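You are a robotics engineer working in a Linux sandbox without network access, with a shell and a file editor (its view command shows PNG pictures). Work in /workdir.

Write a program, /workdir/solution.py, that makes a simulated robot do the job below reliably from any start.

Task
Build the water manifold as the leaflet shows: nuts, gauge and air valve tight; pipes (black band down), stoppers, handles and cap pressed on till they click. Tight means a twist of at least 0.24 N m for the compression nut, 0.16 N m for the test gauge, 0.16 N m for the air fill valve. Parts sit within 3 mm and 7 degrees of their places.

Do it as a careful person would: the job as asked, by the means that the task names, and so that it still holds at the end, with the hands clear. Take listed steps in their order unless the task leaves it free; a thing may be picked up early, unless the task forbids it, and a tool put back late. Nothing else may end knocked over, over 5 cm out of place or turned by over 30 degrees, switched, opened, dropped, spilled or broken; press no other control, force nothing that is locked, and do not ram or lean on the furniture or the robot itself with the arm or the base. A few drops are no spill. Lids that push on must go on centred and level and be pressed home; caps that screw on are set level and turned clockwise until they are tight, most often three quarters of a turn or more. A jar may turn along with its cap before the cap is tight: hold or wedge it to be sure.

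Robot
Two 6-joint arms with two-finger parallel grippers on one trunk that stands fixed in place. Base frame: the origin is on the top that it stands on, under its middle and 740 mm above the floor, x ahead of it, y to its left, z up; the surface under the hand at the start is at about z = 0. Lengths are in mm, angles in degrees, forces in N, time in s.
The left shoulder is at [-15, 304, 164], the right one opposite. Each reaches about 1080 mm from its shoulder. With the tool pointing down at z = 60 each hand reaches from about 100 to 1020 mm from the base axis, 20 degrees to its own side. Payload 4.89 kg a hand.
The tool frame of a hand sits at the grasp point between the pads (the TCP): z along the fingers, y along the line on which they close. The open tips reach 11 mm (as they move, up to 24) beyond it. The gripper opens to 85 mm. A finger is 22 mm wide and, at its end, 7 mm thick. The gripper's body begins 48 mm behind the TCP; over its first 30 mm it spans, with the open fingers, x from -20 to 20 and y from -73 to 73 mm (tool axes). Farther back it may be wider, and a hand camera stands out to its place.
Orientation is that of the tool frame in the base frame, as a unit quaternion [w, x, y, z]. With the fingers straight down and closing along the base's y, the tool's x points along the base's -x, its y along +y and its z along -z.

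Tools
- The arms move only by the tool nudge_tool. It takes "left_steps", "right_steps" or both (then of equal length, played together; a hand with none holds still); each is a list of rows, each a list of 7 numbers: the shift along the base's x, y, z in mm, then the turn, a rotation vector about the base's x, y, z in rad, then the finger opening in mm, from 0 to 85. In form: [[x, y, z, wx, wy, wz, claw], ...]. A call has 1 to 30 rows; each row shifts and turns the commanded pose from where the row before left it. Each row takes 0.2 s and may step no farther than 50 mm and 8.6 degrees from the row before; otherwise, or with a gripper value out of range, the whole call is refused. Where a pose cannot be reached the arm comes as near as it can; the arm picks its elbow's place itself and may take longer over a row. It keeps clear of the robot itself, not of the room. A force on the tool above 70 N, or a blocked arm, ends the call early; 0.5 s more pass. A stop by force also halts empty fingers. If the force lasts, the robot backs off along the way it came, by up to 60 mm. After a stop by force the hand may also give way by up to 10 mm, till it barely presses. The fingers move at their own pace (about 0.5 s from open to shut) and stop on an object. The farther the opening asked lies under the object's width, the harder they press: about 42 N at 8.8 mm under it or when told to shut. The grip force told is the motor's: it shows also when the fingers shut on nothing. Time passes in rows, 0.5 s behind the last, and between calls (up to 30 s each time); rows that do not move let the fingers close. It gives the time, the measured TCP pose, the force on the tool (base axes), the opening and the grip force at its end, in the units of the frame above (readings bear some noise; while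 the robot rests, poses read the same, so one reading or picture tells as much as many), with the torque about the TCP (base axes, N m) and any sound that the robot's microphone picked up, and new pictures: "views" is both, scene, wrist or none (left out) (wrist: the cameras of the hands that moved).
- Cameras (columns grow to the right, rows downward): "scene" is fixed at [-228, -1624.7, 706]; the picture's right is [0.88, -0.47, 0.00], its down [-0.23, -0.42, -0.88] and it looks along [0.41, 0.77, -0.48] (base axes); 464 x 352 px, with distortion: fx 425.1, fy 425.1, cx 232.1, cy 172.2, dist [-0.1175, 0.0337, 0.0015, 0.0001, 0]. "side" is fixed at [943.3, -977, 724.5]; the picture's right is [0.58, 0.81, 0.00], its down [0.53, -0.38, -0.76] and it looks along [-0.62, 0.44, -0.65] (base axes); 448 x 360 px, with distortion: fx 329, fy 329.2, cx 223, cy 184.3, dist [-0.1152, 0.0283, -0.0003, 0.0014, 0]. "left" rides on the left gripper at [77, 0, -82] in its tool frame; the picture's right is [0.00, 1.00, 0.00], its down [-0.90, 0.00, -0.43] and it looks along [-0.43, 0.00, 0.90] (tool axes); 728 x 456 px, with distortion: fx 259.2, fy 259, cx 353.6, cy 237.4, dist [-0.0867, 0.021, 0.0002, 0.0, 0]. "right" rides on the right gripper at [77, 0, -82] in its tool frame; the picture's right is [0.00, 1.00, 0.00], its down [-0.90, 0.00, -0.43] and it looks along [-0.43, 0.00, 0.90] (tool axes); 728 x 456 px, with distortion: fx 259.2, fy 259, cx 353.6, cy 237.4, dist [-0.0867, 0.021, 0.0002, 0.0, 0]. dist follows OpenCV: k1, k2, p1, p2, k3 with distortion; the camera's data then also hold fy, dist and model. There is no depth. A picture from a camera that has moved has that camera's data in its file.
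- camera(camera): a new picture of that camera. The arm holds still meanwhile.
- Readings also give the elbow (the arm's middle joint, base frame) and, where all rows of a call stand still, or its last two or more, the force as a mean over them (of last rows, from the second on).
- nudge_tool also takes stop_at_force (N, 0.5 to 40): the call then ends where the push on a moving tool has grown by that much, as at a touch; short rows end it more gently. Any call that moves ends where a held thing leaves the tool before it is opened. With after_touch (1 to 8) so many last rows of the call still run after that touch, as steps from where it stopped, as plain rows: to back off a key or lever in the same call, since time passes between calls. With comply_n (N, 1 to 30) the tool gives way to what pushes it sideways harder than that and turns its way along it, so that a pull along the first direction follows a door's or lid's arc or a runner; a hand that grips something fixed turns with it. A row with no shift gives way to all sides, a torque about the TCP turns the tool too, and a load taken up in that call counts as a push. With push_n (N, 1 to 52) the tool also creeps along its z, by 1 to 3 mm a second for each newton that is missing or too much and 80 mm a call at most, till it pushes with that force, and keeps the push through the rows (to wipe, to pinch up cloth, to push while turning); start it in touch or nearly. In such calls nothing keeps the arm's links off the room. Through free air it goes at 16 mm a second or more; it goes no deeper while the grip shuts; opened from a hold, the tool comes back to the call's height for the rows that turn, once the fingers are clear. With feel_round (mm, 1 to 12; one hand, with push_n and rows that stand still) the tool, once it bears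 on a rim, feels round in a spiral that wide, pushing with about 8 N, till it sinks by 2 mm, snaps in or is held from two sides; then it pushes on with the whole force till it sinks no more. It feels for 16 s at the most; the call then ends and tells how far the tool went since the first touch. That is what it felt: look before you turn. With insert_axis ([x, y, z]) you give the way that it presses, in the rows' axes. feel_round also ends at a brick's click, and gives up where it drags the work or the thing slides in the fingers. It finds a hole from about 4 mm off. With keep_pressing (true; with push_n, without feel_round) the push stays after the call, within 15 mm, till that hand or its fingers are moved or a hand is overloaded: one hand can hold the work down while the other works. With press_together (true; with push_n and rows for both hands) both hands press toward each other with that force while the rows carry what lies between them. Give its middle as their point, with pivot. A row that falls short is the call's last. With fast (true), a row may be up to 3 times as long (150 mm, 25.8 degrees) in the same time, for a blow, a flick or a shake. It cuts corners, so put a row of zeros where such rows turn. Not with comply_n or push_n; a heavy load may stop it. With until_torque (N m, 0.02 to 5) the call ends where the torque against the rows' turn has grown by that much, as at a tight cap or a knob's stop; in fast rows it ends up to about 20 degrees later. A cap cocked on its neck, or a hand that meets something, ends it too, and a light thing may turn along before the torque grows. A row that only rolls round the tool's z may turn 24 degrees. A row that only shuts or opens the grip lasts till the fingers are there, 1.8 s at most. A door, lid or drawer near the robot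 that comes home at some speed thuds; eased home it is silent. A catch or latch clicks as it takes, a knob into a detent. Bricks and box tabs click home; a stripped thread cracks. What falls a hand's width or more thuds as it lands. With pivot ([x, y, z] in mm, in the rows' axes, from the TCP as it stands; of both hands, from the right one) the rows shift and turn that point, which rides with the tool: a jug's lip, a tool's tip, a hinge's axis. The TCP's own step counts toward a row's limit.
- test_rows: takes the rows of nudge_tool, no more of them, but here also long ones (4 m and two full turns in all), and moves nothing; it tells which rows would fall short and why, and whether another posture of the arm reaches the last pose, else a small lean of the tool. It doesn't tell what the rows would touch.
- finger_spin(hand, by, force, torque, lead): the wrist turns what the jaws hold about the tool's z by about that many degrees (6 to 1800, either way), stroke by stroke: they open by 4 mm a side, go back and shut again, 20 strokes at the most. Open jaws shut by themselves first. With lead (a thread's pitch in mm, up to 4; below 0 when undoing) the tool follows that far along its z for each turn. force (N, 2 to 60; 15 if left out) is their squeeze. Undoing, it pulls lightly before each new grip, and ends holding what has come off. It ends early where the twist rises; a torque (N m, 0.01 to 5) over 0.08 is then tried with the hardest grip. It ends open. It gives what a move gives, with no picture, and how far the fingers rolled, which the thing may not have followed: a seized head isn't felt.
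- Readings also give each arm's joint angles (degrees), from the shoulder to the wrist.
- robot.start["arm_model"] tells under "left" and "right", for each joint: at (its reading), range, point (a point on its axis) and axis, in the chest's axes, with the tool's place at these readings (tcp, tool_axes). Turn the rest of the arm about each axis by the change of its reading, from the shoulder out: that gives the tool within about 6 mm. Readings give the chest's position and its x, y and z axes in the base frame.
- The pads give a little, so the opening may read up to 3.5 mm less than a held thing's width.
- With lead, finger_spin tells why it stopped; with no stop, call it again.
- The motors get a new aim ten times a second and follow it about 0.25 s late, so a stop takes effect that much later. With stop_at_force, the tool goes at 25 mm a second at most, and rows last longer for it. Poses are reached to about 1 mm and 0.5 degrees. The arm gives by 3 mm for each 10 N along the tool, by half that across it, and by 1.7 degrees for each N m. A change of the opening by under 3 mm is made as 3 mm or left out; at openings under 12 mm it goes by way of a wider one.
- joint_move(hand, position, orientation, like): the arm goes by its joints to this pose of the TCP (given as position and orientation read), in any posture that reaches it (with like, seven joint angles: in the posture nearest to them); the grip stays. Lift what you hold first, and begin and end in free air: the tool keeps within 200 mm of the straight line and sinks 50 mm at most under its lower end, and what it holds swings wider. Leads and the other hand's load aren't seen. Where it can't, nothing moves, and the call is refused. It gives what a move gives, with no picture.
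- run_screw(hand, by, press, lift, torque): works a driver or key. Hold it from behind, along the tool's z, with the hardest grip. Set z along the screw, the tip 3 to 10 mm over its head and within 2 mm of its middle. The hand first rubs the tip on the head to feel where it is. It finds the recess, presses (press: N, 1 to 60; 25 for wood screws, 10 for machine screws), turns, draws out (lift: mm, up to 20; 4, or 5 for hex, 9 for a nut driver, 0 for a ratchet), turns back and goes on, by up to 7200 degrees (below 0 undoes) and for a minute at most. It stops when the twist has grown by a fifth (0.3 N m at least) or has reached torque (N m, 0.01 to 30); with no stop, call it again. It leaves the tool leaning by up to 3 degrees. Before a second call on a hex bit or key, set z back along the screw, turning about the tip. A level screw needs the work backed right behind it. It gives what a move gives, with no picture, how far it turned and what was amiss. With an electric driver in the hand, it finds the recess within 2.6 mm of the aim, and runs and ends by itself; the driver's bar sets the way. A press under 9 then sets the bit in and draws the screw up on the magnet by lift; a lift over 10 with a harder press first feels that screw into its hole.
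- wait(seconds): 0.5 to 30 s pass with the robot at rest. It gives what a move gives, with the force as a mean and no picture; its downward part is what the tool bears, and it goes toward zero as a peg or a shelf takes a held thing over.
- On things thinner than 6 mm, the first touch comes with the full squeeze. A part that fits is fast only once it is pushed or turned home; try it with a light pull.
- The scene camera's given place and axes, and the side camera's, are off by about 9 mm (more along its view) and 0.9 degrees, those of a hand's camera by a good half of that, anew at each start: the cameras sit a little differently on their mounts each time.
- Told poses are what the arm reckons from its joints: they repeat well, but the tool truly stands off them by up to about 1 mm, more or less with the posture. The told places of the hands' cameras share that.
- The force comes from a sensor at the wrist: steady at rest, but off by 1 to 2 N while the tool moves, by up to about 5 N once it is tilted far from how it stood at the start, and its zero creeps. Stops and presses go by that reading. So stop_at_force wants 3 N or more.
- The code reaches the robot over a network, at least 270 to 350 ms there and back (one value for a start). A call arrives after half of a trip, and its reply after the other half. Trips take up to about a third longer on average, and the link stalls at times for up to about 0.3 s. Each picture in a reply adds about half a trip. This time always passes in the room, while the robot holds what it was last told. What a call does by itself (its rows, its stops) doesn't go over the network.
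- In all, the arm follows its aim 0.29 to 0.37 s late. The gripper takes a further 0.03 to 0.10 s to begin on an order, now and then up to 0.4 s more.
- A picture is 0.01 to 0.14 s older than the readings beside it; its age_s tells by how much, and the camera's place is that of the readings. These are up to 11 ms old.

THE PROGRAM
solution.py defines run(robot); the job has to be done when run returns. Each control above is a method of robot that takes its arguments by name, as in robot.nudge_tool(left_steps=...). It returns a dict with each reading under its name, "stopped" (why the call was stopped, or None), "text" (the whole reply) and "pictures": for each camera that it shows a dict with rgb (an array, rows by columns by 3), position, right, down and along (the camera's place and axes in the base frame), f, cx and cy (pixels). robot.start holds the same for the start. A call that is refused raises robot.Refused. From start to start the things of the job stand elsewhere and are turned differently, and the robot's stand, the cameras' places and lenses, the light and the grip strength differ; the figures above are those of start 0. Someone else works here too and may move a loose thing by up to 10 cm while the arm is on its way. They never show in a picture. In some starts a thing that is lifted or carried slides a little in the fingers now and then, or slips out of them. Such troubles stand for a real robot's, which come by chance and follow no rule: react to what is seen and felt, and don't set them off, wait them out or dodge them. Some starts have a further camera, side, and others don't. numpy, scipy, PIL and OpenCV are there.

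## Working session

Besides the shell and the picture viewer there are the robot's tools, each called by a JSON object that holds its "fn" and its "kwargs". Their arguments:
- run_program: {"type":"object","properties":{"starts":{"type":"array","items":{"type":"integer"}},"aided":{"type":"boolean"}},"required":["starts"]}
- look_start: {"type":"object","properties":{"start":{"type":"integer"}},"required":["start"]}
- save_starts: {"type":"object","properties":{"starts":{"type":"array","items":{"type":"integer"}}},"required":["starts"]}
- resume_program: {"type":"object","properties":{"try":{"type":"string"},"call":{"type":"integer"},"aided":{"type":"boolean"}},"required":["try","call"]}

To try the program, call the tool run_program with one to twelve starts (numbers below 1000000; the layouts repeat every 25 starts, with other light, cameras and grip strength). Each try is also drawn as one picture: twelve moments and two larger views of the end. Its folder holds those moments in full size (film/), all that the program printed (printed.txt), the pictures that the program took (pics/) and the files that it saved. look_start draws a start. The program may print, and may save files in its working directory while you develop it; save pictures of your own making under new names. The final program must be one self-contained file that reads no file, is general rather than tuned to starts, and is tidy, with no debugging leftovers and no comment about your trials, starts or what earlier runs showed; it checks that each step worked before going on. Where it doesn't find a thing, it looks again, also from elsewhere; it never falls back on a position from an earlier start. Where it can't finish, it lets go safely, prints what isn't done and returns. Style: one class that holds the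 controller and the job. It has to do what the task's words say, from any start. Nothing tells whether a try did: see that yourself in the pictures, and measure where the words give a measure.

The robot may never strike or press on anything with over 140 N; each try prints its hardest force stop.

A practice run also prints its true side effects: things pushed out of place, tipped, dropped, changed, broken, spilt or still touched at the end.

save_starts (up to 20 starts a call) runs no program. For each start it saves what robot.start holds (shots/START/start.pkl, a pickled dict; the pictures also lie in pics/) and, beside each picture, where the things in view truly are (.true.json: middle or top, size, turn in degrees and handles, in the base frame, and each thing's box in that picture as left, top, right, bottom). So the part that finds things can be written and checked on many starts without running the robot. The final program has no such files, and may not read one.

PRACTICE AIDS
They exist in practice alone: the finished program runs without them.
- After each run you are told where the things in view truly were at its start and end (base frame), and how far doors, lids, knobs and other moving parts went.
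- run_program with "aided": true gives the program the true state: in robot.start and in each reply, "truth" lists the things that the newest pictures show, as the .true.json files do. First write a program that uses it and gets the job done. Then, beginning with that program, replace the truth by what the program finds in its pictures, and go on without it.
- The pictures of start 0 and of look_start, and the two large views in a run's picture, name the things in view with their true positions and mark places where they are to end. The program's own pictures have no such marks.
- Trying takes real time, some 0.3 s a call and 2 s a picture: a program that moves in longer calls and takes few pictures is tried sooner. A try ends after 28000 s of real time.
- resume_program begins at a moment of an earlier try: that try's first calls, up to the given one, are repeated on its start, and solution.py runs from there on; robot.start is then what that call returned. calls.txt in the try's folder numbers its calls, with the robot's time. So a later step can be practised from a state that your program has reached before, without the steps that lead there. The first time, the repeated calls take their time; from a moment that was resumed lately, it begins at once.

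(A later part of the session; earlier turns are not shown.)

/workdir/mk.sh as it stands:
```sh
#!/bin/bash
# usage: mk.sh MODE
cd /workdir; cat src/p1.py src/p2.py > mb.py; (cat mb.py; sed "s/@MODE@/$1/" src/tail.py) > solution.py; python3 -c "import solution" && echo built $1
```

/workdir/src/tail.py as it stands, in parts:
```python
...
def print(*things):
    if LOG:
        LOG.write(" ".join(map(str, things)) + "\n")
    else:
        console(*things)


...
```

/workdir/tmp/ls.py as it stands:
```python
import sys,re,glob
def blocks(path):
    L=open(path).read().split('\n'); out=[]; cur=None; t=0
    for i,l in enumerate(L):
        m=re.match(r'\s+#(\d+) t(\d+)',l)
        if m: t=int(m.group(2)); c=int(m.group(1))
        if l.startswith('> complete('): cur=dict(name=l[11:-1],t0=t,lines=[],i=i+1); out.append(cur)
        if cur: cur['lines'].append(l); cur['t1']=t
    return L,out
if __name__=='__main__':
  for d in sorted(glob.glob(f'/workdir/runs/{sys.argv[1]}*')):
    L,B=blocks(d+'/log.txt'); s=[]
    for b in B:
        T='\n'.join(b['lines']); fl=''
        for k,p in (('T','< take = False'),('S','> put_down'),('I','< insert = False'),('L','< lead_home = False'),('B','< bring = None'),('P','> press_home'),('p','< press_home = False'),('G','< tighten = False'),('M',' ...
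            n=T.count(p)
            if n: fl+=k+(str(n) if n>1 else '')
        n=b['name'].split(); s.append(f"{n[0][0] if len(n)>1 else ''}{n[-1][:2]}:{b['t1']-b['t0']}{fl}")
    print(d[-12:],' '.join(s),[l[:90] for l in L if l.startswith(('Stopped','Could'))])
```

View /workdir/runs/020_start353/film.png

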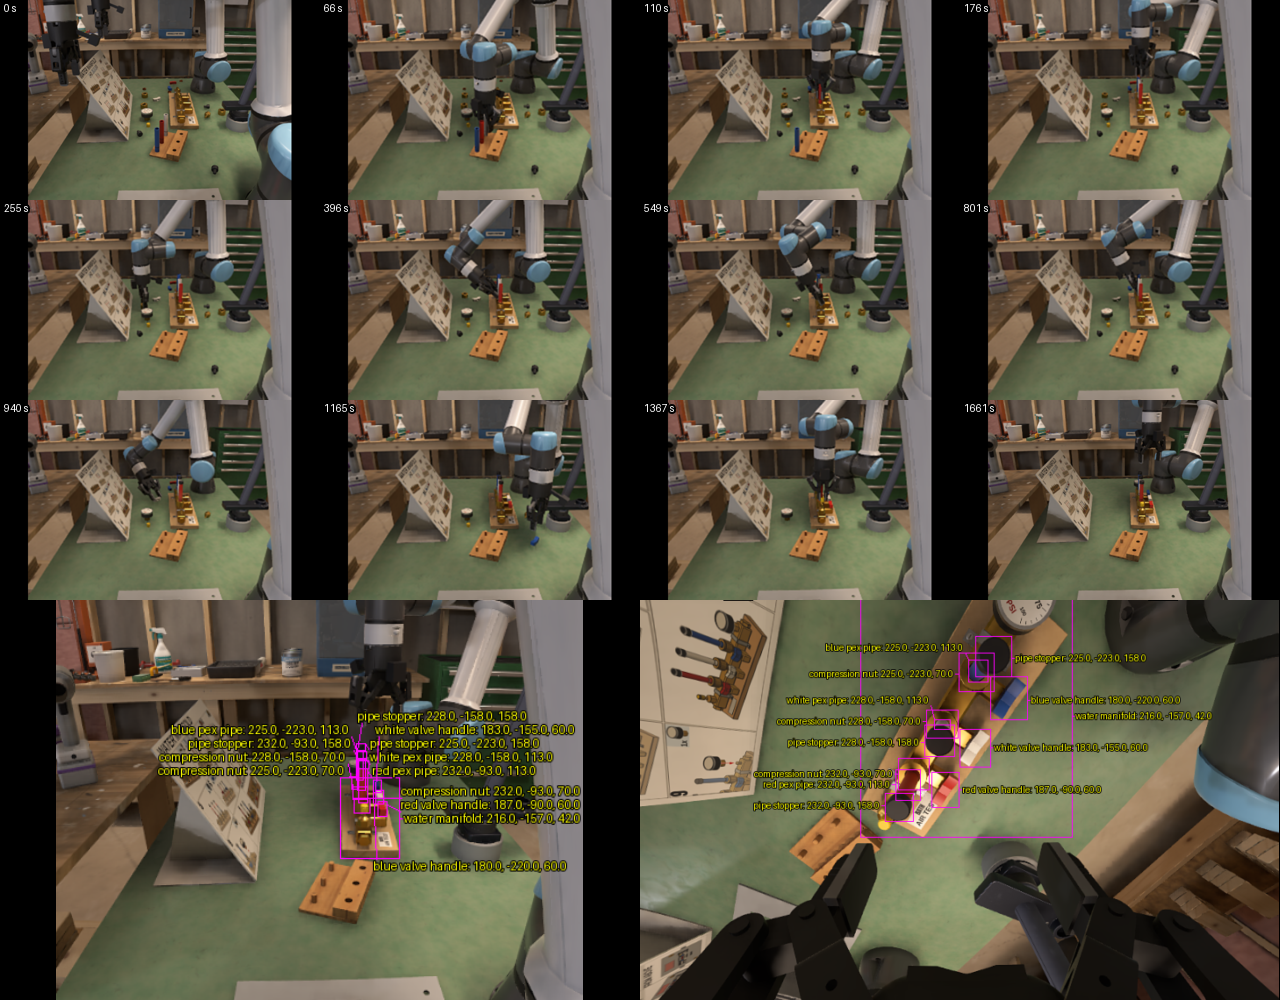

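```bash
cd /workdir/tmp; export OMP_NUM_THREADS=1; cat lb.py | head -20; python3 - <<'E'
import re
from ls import blocks
for run,name,n in (('352','ring',1),('382','ring',2),('358','valve',0),('358','gauge',0),('343','nut',2)):
    L,B=blocks(f'/workdir/runs/019_start{run}/log.txt')
    b=[b for b in B if name in b['name']][n]; print('=====',run,b['name'])
    on=False; k=0
    for l in b['lines']:
        if l.startswith('> insert'): on=True
        if on and (l.startswith(('   #','< bring','< lead','< caught','  manifold','< see_manifold = F','< insert'))) and 'picture' not in l and k<24:
            k+=1; print(re.sub(r'STOP stopped in row \d+ \(right hand\)','STOP',l).replace('stop_at_force','saf').split(' mount')[0][:150])
        if l.startswith('< insert'): break
E
```

```text
import sys,re
from ls import blocks
run,name=sys.argv[1],sys.argv[2]; a=int(sys.argv[3]) if len(sys.argv)>3 else 0; b=int(sys.argv[4]) if len(sys.argv)>4 else 999
L,B=blocks(f'/workdir/runs/{run}/log.txt' if '_' in run else __import__('glob').glob(f'/workdir/runs/*_start{run}')[-1]+'/log.txt')
for k in B:
    if k['name']==name:
        out=[]
        for l in k['lines']:
            if l.startswith(('> track','< track','> search','< search = True','> measure','< measure = True','> take','> best_plan','< complete','> see_m','< see_manifold = True','> stroke_plan','> lead_home','> insert','> complete','> bring','< take = True','< put_down')): continue
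            l=re.sub(r' cpu [\d.]+','',l); l=re.sub(r'mount .*','',l); l=l.replace('stop_at_force','saf').replace('until_torque','ut').replace('feel_round','feel').replace('push_n','push').replace('  ',' ').replace(', ',' ').replace(' -> ',' ').replace('yaw ','y').replace('tilt ','t').replace('gap ','')
            out.append(l[:175])
        print('\n'.join(out[a:b]))
===== 352 red ring
   #85 t191 r 11r g0  -> [286.2 -66.9 231.3] yaw 62 tilt 2 gap 21.6 F [0.7, -0.5, 0.8] Tz -0.02
  manifold [259.7 -127.2 0.0 yaw -103.2]
   #87 t193 r 1r g0  -> [285.9 -66.1 195.8] yaw 62 tilt 2 gap 21.6 F [0.4, -0.2, 1.2] Tz 0.0
   #88 t194 r 1r g0  -> [287.6 -66.2 194.9] yaw 62 tilt 2 gap 21.6 F [0.1, 0.2, 0.9] Tz 0.0
< bring = [286.8 -66.6 185.3 yaw -118.2] cpu 0.4
   #89 t196 r 11r g0 saf=4 -> [287.5 -66.1 185.3] yaw 62 tilt 2 gap 21.6 F [0.3, -0.6, 0.9] Tz 0.01 STOP: the force on the tool changed by as much as 
   #90 t199 r 1r g0 push_n=8 feel_round=3 -> [286.7 -66.9 176.0] yaw 62 tilt 2 gap 20.4 F [0.3, 0.1, 1.8] Tz 0.02 STOP: it sank and bears again, or is
   #91 t201 r 13r g0 saf=8 -> [286.6 -67.0 175.5] yaw 62 tilt 2 gap 20.4 F [0.3, -0.8, -0.2] Tz 0.02 STOP: the force on the tool changed by as much as
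< lead_home = False cpu 0.0
   #92 t202 r 1r g0  -> [287.0 -66.9 178.0] yaw 62 tilt 2 gap 20.4 F [0.1, -0.3, 0.5] Tz 0.0
   #93 t204 r 6r g0 saf=6 -> [286.7 -67.0 199.9] yaw 62 tilt 2 gap 20.4 F [0.2, -0.3, 0.1] Tz -0.02
< caught = False cpu 0.0
   #94 t205 r 1r g0  -> [286.8 -66.5 230.7] yaw 62 tilt 2 gap 20.4 F [0.1, 0.0, 0.1] Tz -0.02
   #95 t207 r 1r g0  -> [286.8 -66.5 230.9] yaw 62 tilt 2 gap 20.4 F [0.1, 0.1, 0.1] Tz -0.02
  manifold [259.8 -127.4 0.0 yaw -103.2]
   #97 t209 r 1r g0  -> [286.9 -66.4 196.1] yaw 62 tilt 2 gap 20.4 F [0.0, 0.0, 1.0] Tz 0.01
< bring = [286.8 -66.8 185.3 yaw -118.2] cpu 0.3
   #98 t212 r 11r g0 saf=4 -> [286.6 -66.9 175.9] yaw 62 tilt 2 gap 20.4 F [0.1, -0.9, 0.9] Tz 0.01 STOP: the force on the tool changed by as much as 
   #99 t213 r 13r g0 saf=8 -> [286.7 -66.8 175.4] yaw 62 tilt 2 gap 20.4 F [0.2, -0.7, -0.1] Tz 0.03 STOP: the force on the tool changed by as much as
< lead_home = False cpu 0.0
   #100 t215 r 1r g0  -> [286.7 -66.8 175.5] yaw 62 tilt 2 gap 20.4 F [-0.1, -0.6, -2.8] Tz 0.01
   #101 t217 r 6r g0 saf=6 -> [286.7 -67.0 200.9] yaw 62 tilt 2 gap 20.4 F [0.2, 0.0, 0.0] Tz -0.01
< caught = False cpu 0.0
   #102 t218 r 1r g0  -> [287.0 -66.8 231.0] yaw 62 tilt 2 gap 20.4 F [0.6, -0.2, 0.3] Tz -0.02
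===== 382 blue ring
   #105 t260 r 11r g0  -> [134.1 -185.8 231.8] yaw -86 tilt -35 gap 21.6 F [0.3, -0.3, 0.4] Tz -0.02
  manifold [199.0 -175.6 0.0 yaw -175.9]
   #107 t262 r 1r g0  -> [134.4 -186.0 196.9] yaw -86 tilt -35 gap 21.6 F [-0.1, 0.2, 0.7] Tz 0.02
   #108 t263 r 1r g0  -> [135.3 -186.8 196.8] yaw -86 tilt -35 gap 21.6 F [0.3, 0.0, 0.6] Tz -0.01
< bring = [134.6 -186.5 186.7 yaw 94.1] cpu 0.3
   #109 t265 r 11r g0 saf=4 -> [135.4 -186.7 186.5] yaw -86 tilt -35 gap 20.4 F [0.2, 0.1, 0.1] Tz -0.03 STOP: the force on the tool changed by as muc
   #110 t276 r 1r g0 push_n=8 feel_round=3 -> [136.5 -188.1 181.6] yaw -86 tilt -34 gap 20.4 F [-2.5, 1.0, 0.2] Tz 0.02 STOP: it sank and bears again,
< lead_home = False cpu 0.0
   #111 t278 r 1r g0  -> [136.3 -188.0 183.2] yaw -86 tilt -34 gap 20.4 F [-0.6, 0.0, 0.2] Tz 0.02
   #112 t280 r 5r g0 saf=6 -> [134.9 -187.2 200.5] yaw -86 tilt -35 gap 20.4 F [0.4, -0.2, 0.2] Tz -0.04
< caught = False cpu 0.0
   #113 t281 r 1r g0  -> [134.9 -187.0 232.1] yaw -86 tilt -35 gap 20.4 F [0.4, 0.2, 0.2] Tz -0.04
   #114 t282 r 1r g0  -> [134.9 -186.9 231.9] yaw -86 tilt -35 gap 20.4 F [0.7, 0.4, 0.5] Tz -0.07
  manifold [199.0 -175.6 0.0 yaw -175.9]
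   #116 t284 r 1r g0  -> [134.9 -186.8 197.0] yaw -86 tilt -35 gap 20.4 F [0.0, 0.0, 0.7] Tz 0.01
< bring = [134.6 -186.5 186.7 yaw 94.1] cpu 0.3
   #117 t287 r 11r g0 saf=4 -> [135.2 -186.6 184.8] yaw -86 tilt -35 gap 20.4 F [-0.3, -0.8, 1.3] Tz 0.04 STOP: the force on the tool changed by as mu
   #118 t298 r 1r g0 push_n=8 feel_round=5 -> [136.1 -188.6 177.4] yaw -87 tilt -35 gap 20.4 F [0.3, 0.7, 2.2] Tz -0.04 STOP: it sank and bears again,
   #119 t299 r 13r g0 saf=8 -> [136.1 -188.6 177.2] yaw -87 tilt -35 gap 20.4 F [-0.8, 0.1, 0.4] Tz 0.05 STOP: the force on the tool changed by as muc
< lead_home = False cpu 0.0
   #120 t301 r 1r g0  -> [136.0 -188.8 178.8] yaw -87 tilt -35 gap 20.4 F [-0.5, 0.2, 0.9] Tz 0.02
   #121 t303 r 6r g0 saf=6 -> [134.5 -186.9 201.2] yaw -86 tilt -35 gap 20.4 F [-0.1, -0.3, 0.7] Tz -0.01
< caught = False cpu 0.0
   #122 t304 r 1r g0  -> [134.4 -187.0 231.9] yaw -86 tilt -35 gap 20.4 F [0.7, -0.5, 0.5] Tz -0.06
===== 358 valve
   #496 t1314 r 21r g0  -> [326.7 -186.8 128.7] yaw -84 tilt 55 gap 26.8 F [-3.1, -1.8, -4.3] Tz -0.31
  manifold [195.3 -172.9 0.0 yaw -174.4]
   #498 t1315 r 1r g0  -> [326.6 -187.3 93.5] yaw -84 tilt 55 gap 26.8 F [-2.8, -2.2, -4.9] Tz -0.29
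   #499 t1317 r 1r g0  -> [327.3 -187.8 93.3] yaw -84 tilt 55 gap 26.8 F [-3.0, -1.7, -4.5] Tz -0.29
< bring = [327.5 -187.4 83.3 yaw 95.6] cpu 0.7
   #500 t1319 r 8r g0 saf=4 -> [327.2 -188.3 82.8] yaw -84 tilt 55 gap 26.8 F [-3.6, -1.7, -3.2] Tz -0.29 STOP: the force on the tool changed by as mu
   #501 t1324 r 1r g0 push_n=8 feel_round=3 -> [327.3 -188.4 82.7] yaw -84 tilt 55 gap 26.8 F [-3.4, -2.6, -3.5] Tz -0.3 STOP: it sank and bears again
< lead_home = False cpu 0.0
   #502 t1326 r 1r g0  -> [327.1 -188.2 83.7] yaw -84 tilt 55 gap 26.8 F [-3.4, -2.0, -4.9] Tz -0.33
   #503 t1327 r 4r g0 saf=6 -> [327.3 -187.2 97.3] yaw -84 tilt 55 gap 26.8 F [-3.7, -1.7, -5.3] Tz -0.38
< caught = False cpu 0.0
   #504 t1328 r 1r g0  -> [327.1 -187.3 128.3] yaw -84 tilt 55 gap 26.8 F [-3.0, -2.1, -5.7] Tz -0.33
   #505 t1330 r 1r g0  -> [327.2 -187.3 128.3] yaw -84 tilt 55 gap 26.8 F [-3.1, -2.3, -6.0] Tz -0.33
  manifold [195.1 -172.8 0.0 yaw -174.3]
   #507 t1332 r 1r g0  -> [326.8 -187.1 93.3] yaw -84 tilt 55 gap 26.8 F [-3.2, -2.0, -4.5] Tz -0.32
< bring = [327.2 -187.2 83.3 yaw 95.7] cpu 0.4
   #508 t1333 r 8r g0 saf=4 -> [327.1 -187.8 87.1] yaw -84 tilt 55 gap 26.8 F [-2.7, -2.7, -4.7] Tz -0.27 STOP: the force on the tool changed by as mu
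   #509 t1339 r 1r g0 push_n=8 feel_round=5 -> [327.2 -188.9 82.6] yaw -84 tilt 55 gap 26.8 F [-2.5, -3.8, -3.9] Tz -0.27 STOP: it sank and bears agai
< lead_home = False cpu 0.0
   #510 t1340 r 1r g0  -> [327.6 -188.4 83.6] yaw -84 tilt 55 gap 26.8 F [-3.6, -2.9, -4.9] Tz -0.35
   #511 t1342 r 4r g0 saf=6 -> [327.6 -187.3 97.2] yaw -84 tilt 55 gap 26.8 F [-2.7, -2.5, -5.3] Tz -0.28
< caught = False cpu 0.0
   #512 t1343 r 1r g0  -> [326.9 -186.2 128.8] yaw -84 tilt 55 gap 26.8 F [-2.5, -1.7, -5.4] Tz -0.26
   #513 t1349 r 21r g0  -> [160.7 83.6 72.6] yaw -60 tilt -35 gap 26.8 F [0.8, -0.2, -1.1] Tz -0.03
===== 358 gauge
   #584 t1561 r 30r g0  -> [62.0 -200.0 153.7] yaw -159 tilt 2 gap 50.0 F [-0.6, -1.2, -1.0] Tz 0.03
  manifold [193.9 -172.7 0.0 yaw -174.2]
   #586 t1562 r 1r g0  -> [59.8 -199.1 119.3] yaw -159 tilt 2 gap 50.0 F [-0.1, -1.0, -0.9] Tz 0.03
   #587 t1564 r 1r g0  -> [60.6 -198.5 118.6] yaw -159 tilt 2 gap 50.0 F [-0.3, -1.5, -1.1] Tz 0.03
< bring = [60.5 -198.8 108.9 yaw 20.8] cpu 1.1
   #588 t1565 r 8r g0 saf=4 -> [61.0 -198.2 118.0] yaw -159 tilt 2 gap 50.0 F [-0.8, -1.1, -1.1] Tz 0.03 STOP: the force on the tool changed by as muc
   #589 t1570 r 1r g0 push_n=8 feel_round=3 -> [61.6 -200.2 112.4] yaw -159 tilt 2 gap 50.0 F [-0.3, -3.5, 1.6] Tz 0.06 STOP: it sank and bears again,
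< lead_home = False cpu 0.0
   #590 t1572 r 1r g0  -> [61.7 -200.1 112.4] yaw -159 tilt 2 gap 50.0 F [-1.0, -4.3, -4.3] Tz 0.02
   #591 t1573 r 3r g0 saf=6 -> [60.3 -198.3 124.7] yaw -159 tilt 2 gap 50.0 F [-0.4, -1.2, -1.6] Tz 0.01
< caught = False cpu 0.0
   #592 t1574 r 1r g0  -> [60.4 -198.5 153.7] yaw -159 tilt 2 gap 50.0 F [-0.6, -0.9, -1.7] Tz 0.02
   #593 t1576 r 1r g0  -> [60.3 -198.6 153.5] yaw -159 tilt 2 gap 50.0 F [-0.4, -1.2, -1.8] Tz 0.02
  manifold [193.5 -174.0 0.0 yaw -173.8]
   #595 t1577 r 1r g0  -> [60.3 -200.8 119.1] yaw -158 tilt 2 gap 50.0 F [-0.3, -1.1, -0.8] Tz 0.03
< bring = [60.4 -201.2 108.9 yaw 21.2] cpu 0.4
   #596 t1579 r 8r g0 saf=4 -> [60.9 -200.8 112.4] yaw -158 tilt 2 gap 50.0 F [-0.1, -1.5, -2.2] Tz 0.01 STOP: the force on the tool changed by as muc
   #597 t1583 r 1r g0 push_n=8 feel_round=5 -> [60.8 -201.7 112.4] yaw -158 tilt 2 gap 50.0 F [0.4, -7.5, -0.1] Tz 0.0 STOP: it sank and bears again, 
< lead_home = False cpu 0.0
   #598 t1584 r 1r g0  -> [61.1 -201.4 113.4] yaw -158 tilt 2 gap 50.0 F [-0.9, -3.1, -1.6] Tz 0.01
   #599 t1585 r 3r g0 saf=6 -> [60.7 -200.3 123.1] yaw -159 tilt 2 gap 50.0 F [-0.8, -1.2, -2.2] Tz 0.01
< caught = False cpu 0.0
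   #600 t1586 r 1r g0  -> [60.4 -200.4 153.8] yaw -159 tilt 2 gap 50.0 F [-0.1, -1.1, -1.7] Tz 0.02
   #601 t1590 r 8r g0  -> [180.4 -14.4 91.5] yaw -140 tilt 2 gap 50.0 F [-0.6, -1.1, -1.5] Tz 0.03
===== 343 blue nut
   #293 t724 r 13r g0  -> [113.7 -283.6 61.6] yaw 30 tilt 45 gap 0.0 F [0.5, -3.0, -1.4] Tz -0.32 STOP: the held thing left the tool; the commanded po
< bring = None cpu 0.2
< insert = False cpu 0.2
```

```bash
cd /workdir; ./mk.sh full; rm -rf tmp/src_021; cp -r src tmp/src_021; wc -c solution.py
```

```text
built full
124283 solution.py
```

{"fn": "run_program", "kwargs": {"starts": [378,403,405,407,383,363,367,345,348,349,390,362]}}

```text
start 378: the program ran to its end; ended at 1621 s after 575 calls; force stops 0; side effects: none; picture: runs/021_start378/film.png
truly, at the start (base frame, mm): water manifold middle [220.0, -154.0, 42.0], turned -92.0 degrees; compression ring middle [173.0, -565.0, 5.0], turned -137.0 degrees; compression ring middle [262.0, -372.0, 5.0], turned -78.0 degrees; compression ring middle [409.0, -427.0, 5.0], turned 1.0 degrees; red pex pipe middle [323.0, 112.0, 53.0], turned -110.0 degrees; compression nut middle [37.0, -108.0, 11.0], turned -34.0 degrees; pipe stopper middle [168.0, 261.0, 11.0], turned 73.0 degrees; red valve handle middle [231.0, -523.0, 7.0], turned -168.0 degrees; white pex pipe middle [306.0, 65.0, 53.0], turned -110.0 degrees; compression nut middle [399.0, -184.0, 11.0], turned -97.0 degrees; pipe stopper middle [408.0, 50.0, 11.0], turned -65.0 degrees; white valve handle middle [336.0, -268.0, 7.0], turned 32.0 degrees; blue pex pipe middle [340.0, 159.0, 53.0], turned -110.0 degrees; compression nut middle [402.0, -315.0, 11.0], turned -88.0 degrees; pipe stopper middle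 [94.0, -170.0, 11.0], turned -7.0 degrees; blue valve handle middle [258.0, -426.0, 7.0], turned -80.0 degrees
truly, at the end (base frame, mm): water manifold middle [238.0, -146.0, 42.0], turned -91.0 degrees; compression ring middle [252.0, -82.0, 72.0], turned -76.0 degrees; compression ring middle [250.0, -147.0, 72.0], turned 81.0 degrees; red pex pipe middle [252.0, -81.0, 113.0], turned -95.0 degrees; compression nut middle [249.0, -211.0, 70.0], turned 97.0 degrees; pipe stopper middle [249.0, -211.0, 158.0], turned -51.0 degrees; red valve handle middle [207.0, -80.0, 60.0], turned 88.0 degrees; white pex pipe middle [250.0, -146.0, 113.0], turned -139.0 degrees; compression nut middle [250.0, -146.0, 70.0], turned 83.0 degrees; pipe stopper middle [252.0, -81.0, 158.0], turned -166.0 degrees; white valve handle middle [205.0, -145.0, 60.0], turned 89.0 degrees; blue pex pipe middle [249.0, -211.0, 113.0], turned -94.0 degrees; compression nut middle [252.0, -81.0, 70.0], turned 84.0 degrees; pipe stopper middle [250.0, -146.0, 158.0], turned -16.0 degrees; blue valve handle middle [204.0, -210.0, 60.0], turned 89.0 degrees; test gauge middle [247.0, -281.0, 77.0], turned 125.0 degrees
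calls 575 clock 1620.5 mounted 18 loose 0

start 403: the program ran to its end; ended at 1554 s after 573 calls; force stops 0; side effects: none; picture: runs/021_start403/film.png
truly, at the start (base frame, mm): water manifold middle [220.0, -154.0, 42.0], turned -92.0 degrees; compression ring middle [173.0, -565.0, 5.0], turned -137.0 degrees; compression ring middle [262.0, -372.0, 5.0], turned -78.0 degrees; compression ring middle [409.0, -427.0, 5.0], turned 1.0 degrees; red pex pipe middle [323.0, 112.0, 53.0], turned -110.0 degrees; compression nut middle [37.0, -108.0, 11.0], turned -34.0 degrees; pipe stopper middle [168.0, 261.0, 11.0], turned 73.0 degrees; red valve handle middle [231.0, -523.0, 7.0], turned -168.0 degrees; white pex pipe middle [306.0, 65.0, 53.0], turned -110.0 degrees; compression nut middle [399.0, -184.0, 11.0], turned -97.0 degrees; pipe stopper middle [408.0, 50.0, 11.0], turned -65.0 degrees; white valve handle middle [336.0, -268.0, 7.0], turned 32.0 degrees; blue pex pipe middle [340.0, 159.0, 53.0], turned -110.0 degrees; compression nut middle [402.0, -315.0, 11.0], turned -88.0 degrees; pipe stopper middle [94.0, -170.0, 11.0], turned -7.0 degrees; blue valve handle middle [258.0, -426.0, 7.0], turned -80.0 degrees
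truly, at the end (base frame, mm): water manifold middle [245.0, -150.0, 42.0], turned -93.0 degrees; compression ring middle [255.0, -215.0, 72.0], turned -151.0 degrees; compression ring middle [261.0, -86.0, 72.0], turned -79.0 degrees; compression ring middle [258.0, -151.0, 72.0], turned 77.0 degrees; red pex pipe middle [261.0, -86.0, 113.0], turned -98.0 degrees; compression nut middle [254.0, -216.0, 70.0], turned 105.0 degrees; pipe stopper middle [261.0, -86.0, 158.0], turned 147.0 degrees; red valve handle middle [216.0, -84.0, 60.0], turned 87.0 degrees; white pex pipe middle [258.0, -151.0, 113.0], turned -142.0 degrees; compression nut middle [258.0, -151.0, 70.0], turned 85.0 degrees; pipe stopper middle [258.0, -151.0, 158.0], turned -78.0 degrees; white valve handle middle [213.0, -149.0, 60.0], turned 87.0 degrees; blue pex pipe middle [254.0, -216.0, 113.0], turned -94.0 degrees; compression nut middle [261.0, -86.0, 70.0], turned 75.0 degrees; pipe stopper middle [254.0, -216.0, 158.0], turned -19.0 degrees; blue valve handle middle [210.0, -213.0, 60.0], turned 87.0 degrees
calls 573 clock 1553.8 mounted 18 loose 0

start 405: the program ran to its end; ended at 1601 s after 581 calls; force stops 0; side effects: none; picture: runs/021_start405/film.png
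truly, at the start (base frame, mm): water manifold middle [181.0, -186.0, 42.0], turned -171.0 degrees; compression ring middle [376.0, -666.0, 5.0], turned -130.0 degrees; compression ring middle [425.0, -547.0, 5.0], turned 95.0 degrees; compression ring middle [261.0, -456.0, 5.0], turned 35.0 degrees; red pex pipe middle [355.0, 8.0, 53.0], turned -80.0 degrees; compression nut middle [436.0, -310.0, 11.0], turned -40.0 degrees; pipe stopper middle [185.0, -11.0, 11.0], turned 38.0 degrees; red valve handle middle [235.0, -522.0, 7.0], turned -118.0 degrees; white pex pipe middle [364.0, -41.0, 53.0], turned -80.0 degrees; compression nut middle [178.0, -536.0, 11.0], turned 125.0 degrees; pipe stopper middle [452.0, -233.0, 11.0], turned 84.0 degrees; white valve handle middle [135.0, -331.0, 7.0], turned 14.0 degrees; blue pex pipe middle [347.0, 58.0, 53.0], turned -80.0 degrees; compression nut middle [332.0, -419.0, 11.0], turned 59.0 degrees; pipe stopper middle [414.0, 87.0, 11.0], turned 134.0 degrees; blue valve handle middle [372.0, -551.0, 7.0], turned -100.0 degrees
truly, at the end (base frame, mm): water manifold middle [185.0, -160.0, 42.0], turned -170.0 degrees; compression ring middle [188.0, -172.0, 72.0], turned 103.0 degrees; compression ring middle [124.0, -184.0, 72.0], turned 46.0 degrees; red pex pipe middle [251.0, -160.0, 113.0], turned -69.0 degrees; compression nut middle [251.0, -160.0, 70.0], turned 101.0 degrees; pipe stopper middle [124.0, -183.0, 158.0], turned 128.0 degrees; red valve handle middle [243.0, -116.0, 60.0], turned 11.0 degrees; white pex pipe middle [187.0, -172.0, 113.0], turned -59.0 degrees; compression nut middle [124.0, -183.0, 70.0], turned -83.0 degrees; pipe stopper middle [187.0, -172.0, 158.0], turned 101.0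 degrees; white valve handle middle [179.0, -128.0, 60.0], turned 11.0 degrees; blue pex pipe middle [124.0, -183.0, 113.0], turned -34.0 degrees; compression nut middle [187.0, -172.0, 70.0], turned -82.0 degrees; pipe stopper middle [251.0, -160.0, 158.0], turned 113.0 degrees; blue valve handle middle [116.0, -139.0, 60.0], turned 11.0 degrees; test gauge middle [55.0, -196.0, 77.0], turned -33.0 degrees
calls 581 clock 1601.2 mounted 18 loose 0

start 407: the program ran to its end; ended at 1565 s after 597 calls; force stops 0; side effects: none; picture: runs/021_start407/film.png
truly, at the start (base frame, mm): water manifold middle [192.0, -198.0, 42.0], turned -177.0 degrees; compression ring middle [267.0, -481.0, 5.0], turned 88.0 degrees; compression ring middle [184.0, -372.0, 5.0], turned 106.0 degrees; compression ring middle [218.0, -543.0, 5.0], turned -173.0 degrees; red pex pipe middle [399.0, 119.0, 53.0], turned -74.0 degrees; compression nut middle [241.0, -600.0, 11.0], turned -164.0 degrees; pipe stopper middle [208.0, 40.0, 11.0], turned -162.0 degrees; red valve handle middle [387.0, -477.0, 7.0], turned -150.0 degrees; white pex pipe middle [413.0, 71.0, 53.0], turned -74.0 degrees; compression nut middle [337.0, -396.0, 11.0], turned -47.0 degrees; pipe stopper middle [273.0, 54.0, 11.0], turned -155.0 degrees; white valve handle middle [246.0, -432.0, 7.0], turned -172.0 degrees; blue pex pipe middle [385.0, 167.0, 53.0], turned -74.0 degrees; compression nut middle [443.0, -303.0, 11.0], turned -46.0 degrees; pipe stopper middle [156.0, 146.0, 11.0], turned -11.0 degrees; blue valve handle middle [454.0, -166.0, 7.0], turned 34.0 degrees
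truly, at the end (base frame, mm): water manifold middle [196.0, -170.0, 42.0], turned -177.0 degrees; compression ring middle [197.0, -183.0, 72.0], turned 105.0 degrees; compression ring middle [132.0, -187.0, 72.0], turned -175.0 degrees; compression ring middle [261.0, -178.0, 72.0], turned -84.0 degrees; red pex pipe middle [261.0, -179.0, 113.0], turned -86.0 degrees; compression nut middle [131.0, -187.0, 70.0], turned -30.0 degrees; pipe stopper middle [196.0, -183.0, 158.0], turned 168.0 degrees; red valve handle middle [259.0, -134.0, 60.0], turned 6.0 degrees; white pex pipe middle [196.0, -183.0, 113.0], turned -81.0 degrees; compression nut middle [261.0, -179.0, 70.0], turned 174.0 degrees; pipe stopper middle [261.0, -179.0, 158.0], turned 107.0 degrees; white valve handle middle [194.0, -138.0, 60.0], turned 3.0 degrees; blue pex pipe middle [131.0, -187.0, 113.0], turned -146.0 degrees; compression nut middle [196.0, -183.0, 70.0], turned 133.0 degrees; pipe stopper middle [131.0, -187.0, 158.0], turned 118.0 degrees; blue valve handle middle [129.0, -142.0, 60.0], turned 3.0 degrees
calls 597 clock 1565.1 mounted 18 loose 0

start 383: the program ran to its end; ended at 1668 s after 605 calls; force stops 0; side effects: none; picture: runs/021_start383/film.png
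truly, at the start (base frame, mm): water manifold middle [198.0, -184.0, 42.0], turned -176.0 degrees; compression ring middle [248.0, -511.0, 5.0], turned 111.0 degrees; compression ring middle [403.0, -390.0, 5.0], turned 34.0 degrees; compression ring middle [273.0, -586.0, 5.0], turned -11.0 degrees; red pex pipe middle [358.0, 40.0, 53.0], turned -76.0 degrees; compression nut middle [386.0, -311.0, 11.0], turned 70.0 degrees; pipe stopper middle [469.0, -114.0, 11.0], turned 26.0 degrees; white pex pipe middle [370.0, -9.0, 53.0], turned -76.0 degrees; compression nut middle [424.0, -560.0, 11.0], turned -99.0 degrees; pipe stopper middle [272.0, 169.0, 11.0], turned -151.0 degrees; white valve handle middle [194.0, -377.0, 7.0], turned 176.0 degrees; blue pex pipe middle [346.0, 88.0, 53.0], turned -76.0 degrees; compression nut middle [161.0, -502.0, 11.0], turned 5.0 degrees; pipe stopper middle [450.0, 125.0, 11.0], turned 63.0 degrees; blue valve handle middle [313.0, -566.0, 7.0], turned 87.0 degrees; test gauge middle [304.0, -425.0, 22.0], turned -138.0 degrees
truly, at the end (base frame, mm): water manifold middle [198.0, -166.0, 42.0], turned -174.0 degrees; compression ring middle [135.0, -186.0, 72.0], turned 127.0 degrees; compression ring middle [199.0, -178.0, 72.0], turned 127.0 degrees; compression ring middle [264.0, -171.0, 72.0], turned -17.0 degrees; red pex pipe middle [264.0, -171.0, 113.0], turned -67.0 degrees; compression nut middle [200.0, -178.0, 70.0], turned -149.0 degrees; pipe stopper middle [135.0, -185.0, 158.0], turned 69.0 degrees; red valve handle middle [259.0, -126.0, 60.0], turned 9.0 degrees; white pex pipe middle [200.0, -178.0, 113.0], turned -83.0 degrees; compression nut middle [264.0, -171.0, 70.0], turned 49.0 degrees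; pipe stopper middle [200.0, -178.0, 158.0], turned 172.0 degrees; white valve handle middle [195.0, -133.0, 60.0], turned 6.0 degrees; blue pex pipe middle [135.0, -185.0, 113.0], turned -129.0 degrees; compression nut middle [135.0, -185.0, 70.0], turned -114.0 degrees; pipe stopper middle [264.0, -171.0, 158.0], turned 111.0 degrees; blue valve handle middle [130.0, -141.0, 60.0], turned 7.0 degrees
calls 605 clock 1668.1 mounted 18 loose 0

start 363: the program ran to its end; ended at 1651 s after 594 calls; force stops 0; side effects: none; picture: runs/021_start363/film.png
truly, at the start (base frame, mm): water manifold middle [230.0, -33.0, 42.0], turned -84.0 degrees; compression ring middle [121.0, -264.0, 5.0], turned 101.0 degrees; compression ring middle [270.0, -465.0, 5.0], turned -20.0 degrees; compression ring middle [164.0, -400.0, 5.0], turned -14.0 degrees; red pex pipe middle [275.0, 243.0, 53.0], turned -82.0 degrees; compression nut middle [116.0, -158.0, 11.0], turned -22.0 degrees; pipe stopper middle [83.0, 106.0, 11.0], turned -3.0 degrees; red valve handle middle [21.0, -162.0, 7.0], turned -42.0 degrees; white pex pipe middle [282.0, 194.0, 53.0], turned -82.0 degrees; compression nut middle [251.0, -348.0, 11.0], turned -17.0 degrees; pipe stopper middle [287.0, 360.0, 11.0], turned 44.0 degrees; white valve handle middle [379.0, -102.0, 7.0], turned 20.0 degrees; blue pex pipe middle [269.0, 293.0, 53.0], turned -82.0 degrees; compression nut middle [174.0, -303.0, 11.0], turned 43.0 degrees; pipe stopper middle [408.0, 86.0, 11.0], turned 33.0 degrees; blue valve handle middle [351.0, -388.0, 7.0], turned 4.0 degrees
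truly, at the end (base frame, mm): water manifold middle [230.0, -34.0, 42.0], turned -84.0 degrees; red pex pipe middle [236.0, 32.0, 113.0], turned -66.0 degrees; compression nut middle [242.0, -33.0, 70.0], turned 136.0 degrees; pipe stopper middle [236.0, 32.0, 158.0], turned 153.0 degrees; red valve handle middle [191.0, 27.0, 60.0], turned 96.0 degrees; white pex pipe middle [242.0, -33.0, 113.0], turned -64.0 degrees; compression nut middle [236.0, 32.0, 70.0], turned 131.0 degrees; pipe stopper middle [242.0, -33.0, 158.0], turned -69.0 degrees; white valve handle middle [197.0, -38.0, 60.0], turned 95.0 degrees; blue pex pipe middle [249.0, -98.0, 113.0], turned -64.0 degrees; compression nut middle [249.0, -98.0, 70.0], turned -130.0 degrees; pipe stopper middle [249.0, -98.0, 158.0], turned 163.0 degrees; blue valve handle middle [204.0, -102.0, 60.0], turned 96.0 degrees; test gauge middle [255.0, -167.0, 77.0], turned -26.0 degrees; air fill valve middle [229.0, 96.0, 76.0], turned 156.0 degrees; valve dust cap middle [229.0, 96.0, 93.0], turned 99.0 degrees
calls 594 clock 1651.1 mounted 18 loose 0

start 367: the program ran to its end; ended at 1576 s after 572 calls; force stops 0; side effects: none; picture: runs/021_start367/film.png
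truly, at the start (base frame, mm): water manifold middle [277.0, -90.0, 42.0], turned -90.0 degrees; compression ring middle [456.0, -128.0, 5.0], turned 20.0 degrees; compression ring middle [356.0, -527.0, 5.0], turned -162.0 degrees; compression ring middle [295.0, -334.0, 5.0], turned -114.0 degrees; red pex pipe middle [302.0, 242.0, 53.0], turned -94.0 degrees; compression nut middle [136.0, -156.0, 11.0], turned 141.0 degrees; pipe stopper middle [224.0, 338.0, 11.0], turned 85.0 degrees; red valve handle middle [116.0, -275.0, 7.0], turned -32.0 degrees; white pex pipe middle [299.0, 192.0, 53.0], turned -94.0 degrees; compression nut middle [324.0, -427.0, 11.0], turned -2.0 degrees; pipe stopper middle [362.0, -78.0, 11.0], turned -123.0 degrees; white valve handle middle [423.0, -480.0, 7.0], turned 151.0 degrees; blue pex pipe middle [306.0, 292.0, 53.0], turned -94.0 degrees; compression nut middle [208.0, -419.0, 11.0], turned 119.0 degrees; pipe stopper middle [393.0, 290.0, 11.0], turned 33.0 degrees; blue valve handle middle [223.0, -503.0, 7.0], turned -20.0 degrees
truly, at the end (base frame, mm): water manifold middle [276.0, -91.0, 42.0], turned -89.0 degrees; compression ring middle [288.0, -90.0, 72.0], turned 49.0 degrees; compression ring middle [288.0, -25.0, 72.0], turned -145.0 degrees; compression ring middle [290.0, -156.0, 72.0], turned -124.0 degrees; red pex pipe middle [288.0, -25.0, 113.0], turned -80.0 degrees; compression nut middle [289.0, -90.0, 70.0], turned -48.0 degrees; pipe stopper middle [289.0, -155.0, 158.0], turned 137.0 degrees; red valve handle middle [243.0, -26.0, 60.0], turned 91.0 degrees; white pex pipe middle [289.0, -90.0, 113.0], turned -85.0 degrees; compression nut middle [288.0, -25.0, 70.0], turned 135.0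 degrees; pipe stopper middle [288.0, -25.0, 158.0], turned -90.0 degrees; white valve handle middle [244.0, -91.0, 60.0], turned 90.0 degrees; blue pex pipe middle [289.0, -155.0, 113.0], turned -76.0 degrees; compression nut middle [289.0, -155.0, 70.0], turned -165.0 degrees; pipe stopper middle [289.0, -90.0, 158.0], turned -75.0 degrees; blue valve handle middle [244.0, -156.0, 60.0], turned -90.0 degrees
calls 572 clock 1575.9 mounted 18 loose 0

start 345: the program ran to its end; ended at 1710 s after 589 calls; force stops 0; side effects: none; picture: runs/021_start345/film.png
truly, at the start (base frame, mm): water manifold middle [277.0, -90.0, 42.0], turned -90.0 degrees; compression ring middle [121.0, -268.0, 5.0], turned -133.0 degrees; compression ring middle [233.0, -479.0, 5.0], turned -93.0 degrees; compression ring middle [136.0, -190.0, 5.0], turned 170.0 degrees; red pex pipe middle [300.0, 219.0, 53.0], turned -88.0 degrees; compression nut middle [448.0, -184.0, 11.0], turned -156.0 degrees; pipe stopper middle [451.0, 135.0, 11.0], turned 42.0 degrees; red valve handle middle [400.0, -125.0, 7.0], turned -158.0 degrees; white pex pipe middle [301.0, 169.0, 53.0], turned -88.0 degrees; compression nut middle [323.0, -359.0, 11.0], turned 91.0 degrees; pipe stopper middle [144.0, -67.0, 11.0], turned 154.0 degrees; white valve handle middle [73.0, -110.0, 7.0], turned -108.0 degrees; blue pex pipe middle [298.0, 269.0, 53.0], turned -88.0 degrees; compression nut middle [182.0, -287.0, 11.0], turned 60.0 degrees; pipe stopper middle [378.0, 286.0, 11.0], turned 69.0 degrees; blue valve handle middle [317.0, -304.0, 7.0], turned -111.0 degrees
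truly, at the end (base frame, mm): water manifold middle [272.0, -78.0, 42.0], turned -88.0 degrees; compression ring middle [283.0, -13.0, 72.0], turned -104.0 degrees; compression ring middle [287.0, -142.0, 72.0], turned -15.0 degrees; compression ring middle [285.0, -78.0, 72.0], turned -159.0 degrees; red pex pipe middle [283.0, -13.0, 113.0], turned -123.0 degrees; compression nut middle [285.0, -78.0, 70.0], turned 16.0 degrees; pipe stopper middle [283.0, -13.0, 158.0], turned 133.0 degrees; red valve handle middle [238.0, -14.0, 60.0], turned 92.0 degrees; white pex pipe middle [285.0, -78.0, 113.0], turned -90.0 degrees; compression nut middle [283.0, -13.0, 70.0], turned -87.0 degrees; pipe stopper middle [287.0, -143.0, 158.0], turned -167.0 degrees; white valve handle middle [240.0, -79.0, 60.0], turned 92.0 degrees; blue pex pipe middle [287.0, -143.0, 113.0], turned -164.0 degrees; compression nut middle [287.0, -143.0, 70.0], turned -126.0 degrees; pipe stopper middle [285.0, -78.0, 158.0], turned 152.0 degrees; blue valve handle middle [242.0, -144.0, 60.0], turned -88.0 degrees
calls 589 clock 1710.0 mounted 18 loose 0

start 348: the program ran to its end; ended at 1459 s after 575 calls; force stops 0; side effects: none; picture: runs/021_start348/film.png
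truly, at the start (base frame, mm): water manifold middle [277.0, -90.0, 42.0], turned -90.0 degrees; compression ring middle [269.0, -512.0, 5.0], turned 74.0 degrees; compression ring middle [447.0, -483.0, 5.0], turned -76.0 degrees; compression ring middle [351.0, -294.0, 5.0], turned 125.0 degrees; red pex pipe middle [391.0, 180.0, 53.0], turned -97.0 degrees; compression nut middle [456.0, -256.0, 11.0], turned -38.0 degrees; pipe stopper middle [372.0, -67.0, 11.0], turned 135.0 degrees; red valve handle middle [526.0, -403.0, 7.0], turned -157.0 degrees; white pex pipe middle [385.0, 130.0, 53.0], turned -97.0 degrees; compression nut middle [448.0, -29.0, 11.0], turned 177.0 degrees; white valve handle middle [342.0, -435.0, 7.0], turned 20.0 degrees; blue pex pipe middle [398.0, 230.0, 53.0], turned -97.0 degrees; compression nut middle [321.0, -364.0, 11.0], turned -91.0 degrees; pipe stopper middle [406.0, 293.0, 11.0], turned -109.0 degrees; blue valve handle middle [156.0, -324.0, 7.0], turned 82.0 degrees; test gauge middle [127.0, -137.0, 22.0], turned 128.0 degrees
truly, at the end (base frame, mm): water manifold middle [272.0, -91.0, 42.0], turned -91.0 degrees; compression ring middle [283.0, -156.0, 72.0], turned 107.0 degrees; compression ring middle [286.0, -26.0, 72.0], turned -80.0 degrees; compression ring middle [285.0, -91.0, 72.0], turned 179.0 degrees; red pex pipe middle [285.0, -26.0, 113.0], turned -124.0 degrees; compression nut middle [284.0, -156.0, 70.0], turned 142.0 degrees; pipe stopper middle [285.0, -91.0, 158.0], turned 180.0 degrees; red valve handle middle [240.0, -25.0, 60.0], turned 90.0 degrees; white pex pipe middle [285.0, -91.0, 113.0], turned -113.0 degrees; compression nut middle [285.0, -91.0, 70.0], turned -25.0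 degrees; pipe stopper middle [285.0, -26.0, 158.0], turned 164.0 degrees; white valve handle middle [240.0, -90.0, 60.0], turned 89.0 degrees; blue pex pipe middle [284.0, -156.0, 113.0], turned -158.0 degrees; compression nut middle [285.0, -26.0, 70.0], turned 106.0 degrees; pipe stopper middle [284.0, -156.0, 158.0], turned 176.0 degrees; blue valve handle middle [239.0, -155.0, 60.0], turned 90.0 degrees
calls 575 clock 1458.8 mounted 18 loose 0

start 349: the program ran to its end; ended at 1995 s after 740 calls; force stops 0; side effects: none; picture: runs/021_start349/film.png
truly, at the start (base frame, mm): water manifold middle [282.0, 29.0, 42.0], turned -90.0 degrees; compression ring middle [182.0, 83.0, 5.0], turned -120.0 degrees; compression ring middle [485.0, -245.0, 5.0], turned 32.0 degrees; compression ring middle [399.0, -26.0, 5.0], turned -148.0 degrees; red pex pipe middle [316.0, 317.0, 53.0], turned -83.0 degrees; compression nut middle [78.0, -300.0, 11.0], turned 155.0 degrees; pipe stopper middle [423.0, 375.0, 11.0], turned -27.0 degrees; red valve handle middle [103.0, -140.0, 7.0], turned -129.0 degrees; white pex pipe middle [322.0, 268.0, 53.0], turned -83.0 degrees; compression nut middle [132.0, -209.0, 11.0], turned -53.0 degrees; pipe stopper middle [351.0, 425.0, 11.0], turned -22.0 degrees; white valve handle middle [324.0, -191.0, 7.0], turned -133.0 degrees; blue pex pipe middle [310.0, 367.0, 53.0], turned -83.0 degrees; compression nut middle [495.0, -364.0, 11.0], turned 129.0 degrees; pipe stopper middle [380.0, 171.0, 11.0], turned 0.0 degrees; blue valve handle middle [372.0, -354.0, 7.0], turned 56.0 degrees
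truly, at the end (base frame, mm): water manifold middle [298.0, 23.0, 42.0], turned -95.0 degrees; compression ring middle [316.0, 87.0, 72.0], turned -159.0 degrees; compression ring middle [305.0, -43.0, 72.0], turned 53.0 degrees; compression ring middle [311.0, 22.0, 72.0], turned -126.0 degrees; red pex pipe middle [317.0, 87.0, 113.0], turned -131.0 degrees; compression nut middle [305.0, -43.0, 70.0], turned 176.0 degrees; pipe stopper middle [311.0, 22.0, 158.0], turned 179.0 degrees; red valve handle middle [272.0, 91.0, 60.0], turned 85.0 degrees; white pex pipe middle [311.0, 22.0, 113.0], turned -105.0 degrees; compression nut middle [317.0, 87.0, 70.0], turned 132.0 degrees; pipe stopper middle [305.0, -43.0, 158.0], turned -106.0 degrees; white valve handle middle [266.0, 26.0, 60.0], turned 85.0 degrees; blue pex pipe middle [305.0, -43.0, 113.0], turned -58.0 degrees; compression nut middle [311.0, 22.0, 70.0], turned -99.0 degrees; pipe stopper middle [317.0, 87.0, 158.0], turned -174.0 degrees; blue valve handle middle [260.0, -38.0, 60.0], turned 84.0 degrees
calls 740 clock 1994.7 mounted 15 loose 2 Stopped: no valve is to be found. Not done: valve, cap, gauge.

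start 390: the program ran to its end; ended at 1743 s after 612 calls; force stops 0; side effects: none; picture: runs/021_start390/film.png
truly, at the start (base frame, mm): water manifold middle [181.0, -208.0, 42.0], turned -8.0 degrees; compression ring middle [442.0, -365.0, 5.0], turned 59.0 degrees; compression ring middle [331.0, -465.0, 5.0], turned 120.0 degrees; compression ring middle [429.0, -633.0, 5.0], turned 90.0 degrees; red pex pipe middle [349.0, 108.0, 53.0], turned -120.0 degrees; compression nut middle [220.0, -440.0, 11.0], turned -112.0 degrees; pipe stopper middle [203.0, 159.0, 11.0], turned -27.0 degrees; red valve handle middle [223.0, -538.0, 7.0], turned -80.0 degrees; white pex pipe middle [324.0, 64.0, 53.0], turned -120.0 degrees; compression nut middle [386.0, -411.0, 11.0], turned 41.0 degrees; pipe stopper middle [136.0, -68.0, 11.0], turned 130.0 degrees; white valve handle middle [154.0, -545.0, 7.0], turned 131.0 degrees; blue pex pipe middle [374.0, 151.0, 53.0], turned -120.0 degrees; compression nut middle [281.0, -406.0, 11.0], turned -58.0 degrees; pipe stopper middle [471.0, 119.0, 11.0], turned 131.0 degrees; blue valve handle middle [296.0, -519.0, 7.0], turned -124.0 degrees
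truly, at the end (base frame, mm): water manifold middle [174.0, -210.0, 42.0], turned -6.0 degrees; compression ring middle [176.0, -198.0, 72.0], turned 71.0 degrees; compression ring middle [111.0, -190.0, 72.0], turned 126.0 degrees; compression ring middle [240.0, -206.0, 72.0], turned -140.0 degrees; red pex pipe middle [111.0, -191.0, 113.0], turned -90.0 degrees; compression nut middle [240.0, -205.0, 70.0], turned 10.0 degrees; pipe stopper middle [175.0, -198.0, 158.0], turned -21.0 degrees; red valve handle middle [106.0, -235.0, 60.0], turned 174.0 degrees; white pex pipe middle [175.0, -198.0, 113.0], turned -94.0 degrees; compression nut middle [175.0, -198.0, 70.0], turned 174.0 degrees; pipe stopper middle [111.0, -191.0, 158.0], turned -161.0 degrees; white valve handle middle [170.0, -243.0, 60.0], turned -7.0 degrees; blue pex pipe middle [240.0, -205.0, 113.0], turned -96.0 degrees; compression nut middle [111.0, -191.0, 70.0], turned 67.0 degrees; pipe stopper middle [240.0, -205.0, 158.0], turned 146.0 degrees; blue valve handle middle [235.0, -250.0, 60.0], turned -6.0 degrees
calls 612 clock 1742.4 mounted 18 loose 0

start 362: the program ran to its end; ended at 1462 s after 552 calls; force stops 0; side effects: none; picture: runs/021_start362/film.png
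truly, at the start (base frame, mm): water manifold middle [227.0, -140.0, 42.0], turned -90.0 degrees; compression ring middle [409.0, -341.0, 5.0], turned 126.0 degrees; compression ring middle [366.0, -256.0, 5.0], turned 9.0 degrees; compression ring middle [249.0, -479.0, 5.0], turned -70.0 degrees; red pex pipe middle [338.0, 190.0, 53.0], turned -78.0 degrees; compression nut middle [190.0, -470.0, 11.0], turned -67.0 degrees; pipe stopper middle [408.0, 95.0, 11.0], turned -171.0 degrees; red valve handle middle [422.0, -225.0, 7.0], turned -169.0 degrees; white pex pipe middle [348.0, 141.0, 53.0], turned -78.0 degrees; compression nut middle [285.0, -380.0, 11.0], turned -106.0 degrees; pipe stopper middle [315.0, 30.0, 11.0], turned -15.0 degrees; white valve handle middle [165.0, -373.0, 7.0], turned 86.0 degrees; blue pex pipe middle [327.0, 239.0, 53.0], turned -78.0 degrees; compression nut middle [324.0, -552.0, 11.0], turned 23.0 degrees; pipe stopper middle [342.0, -78.0, 11.0], turned -127.0 degrees; blue valve handle middle [484.0, -422.0, 7.0], turned 108.0 degrees
truly, at the end (base frame, mm): water manifold middle [228.0, -143.0, 42.0], turned -91.0 degrees; compression ring middle [240.0, -142.0, 72.0], turned 178.0 degrees; compression ring middle [242.0, -78.0, 72.0], turned 23.0 degrees; red pex pipe middle [241.0, -78.0, 113.0], turned -122.0 degrees; compression nut middle [240.0, -208.0, 70.0], turned 30.0 degrees; pipe stopper middle [240.0, -208.0, 158.0], turned 153.0 degrees; red valve handle middle [196.0, -77.0, 60.0], turned 89.0 degrees; white pex pipe middle [241.0, -143.0, 113.0], turned -108.0 degrees; compression nut middle [241.0, -78.0, 70.0], turned 104.0 degrees; pipe stopper middle [241.0, -78.0, 158.0], turned -159.0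 degrees; white valve handle middle [196.0, -142.0, 60.0], turned 89.0 degrees; blue pex pipe middle [240.0, -208.0, 113.0], turned 176.0 degrees; compression nut middle [241.0, -143.0, 70.0], turned -69.0 degrees; pipe stopper middle [241.0, -143.0, 158.0], turned 179.0 degrees; blue valve handle middle [195.0, -207.0, 60.0], turned -91.0 degrees; test gauge middle [239.0, -278.0, 77.0], turned -62.0 degrees
calls 552 clock 1462.0 mounted 18 loose 0
```

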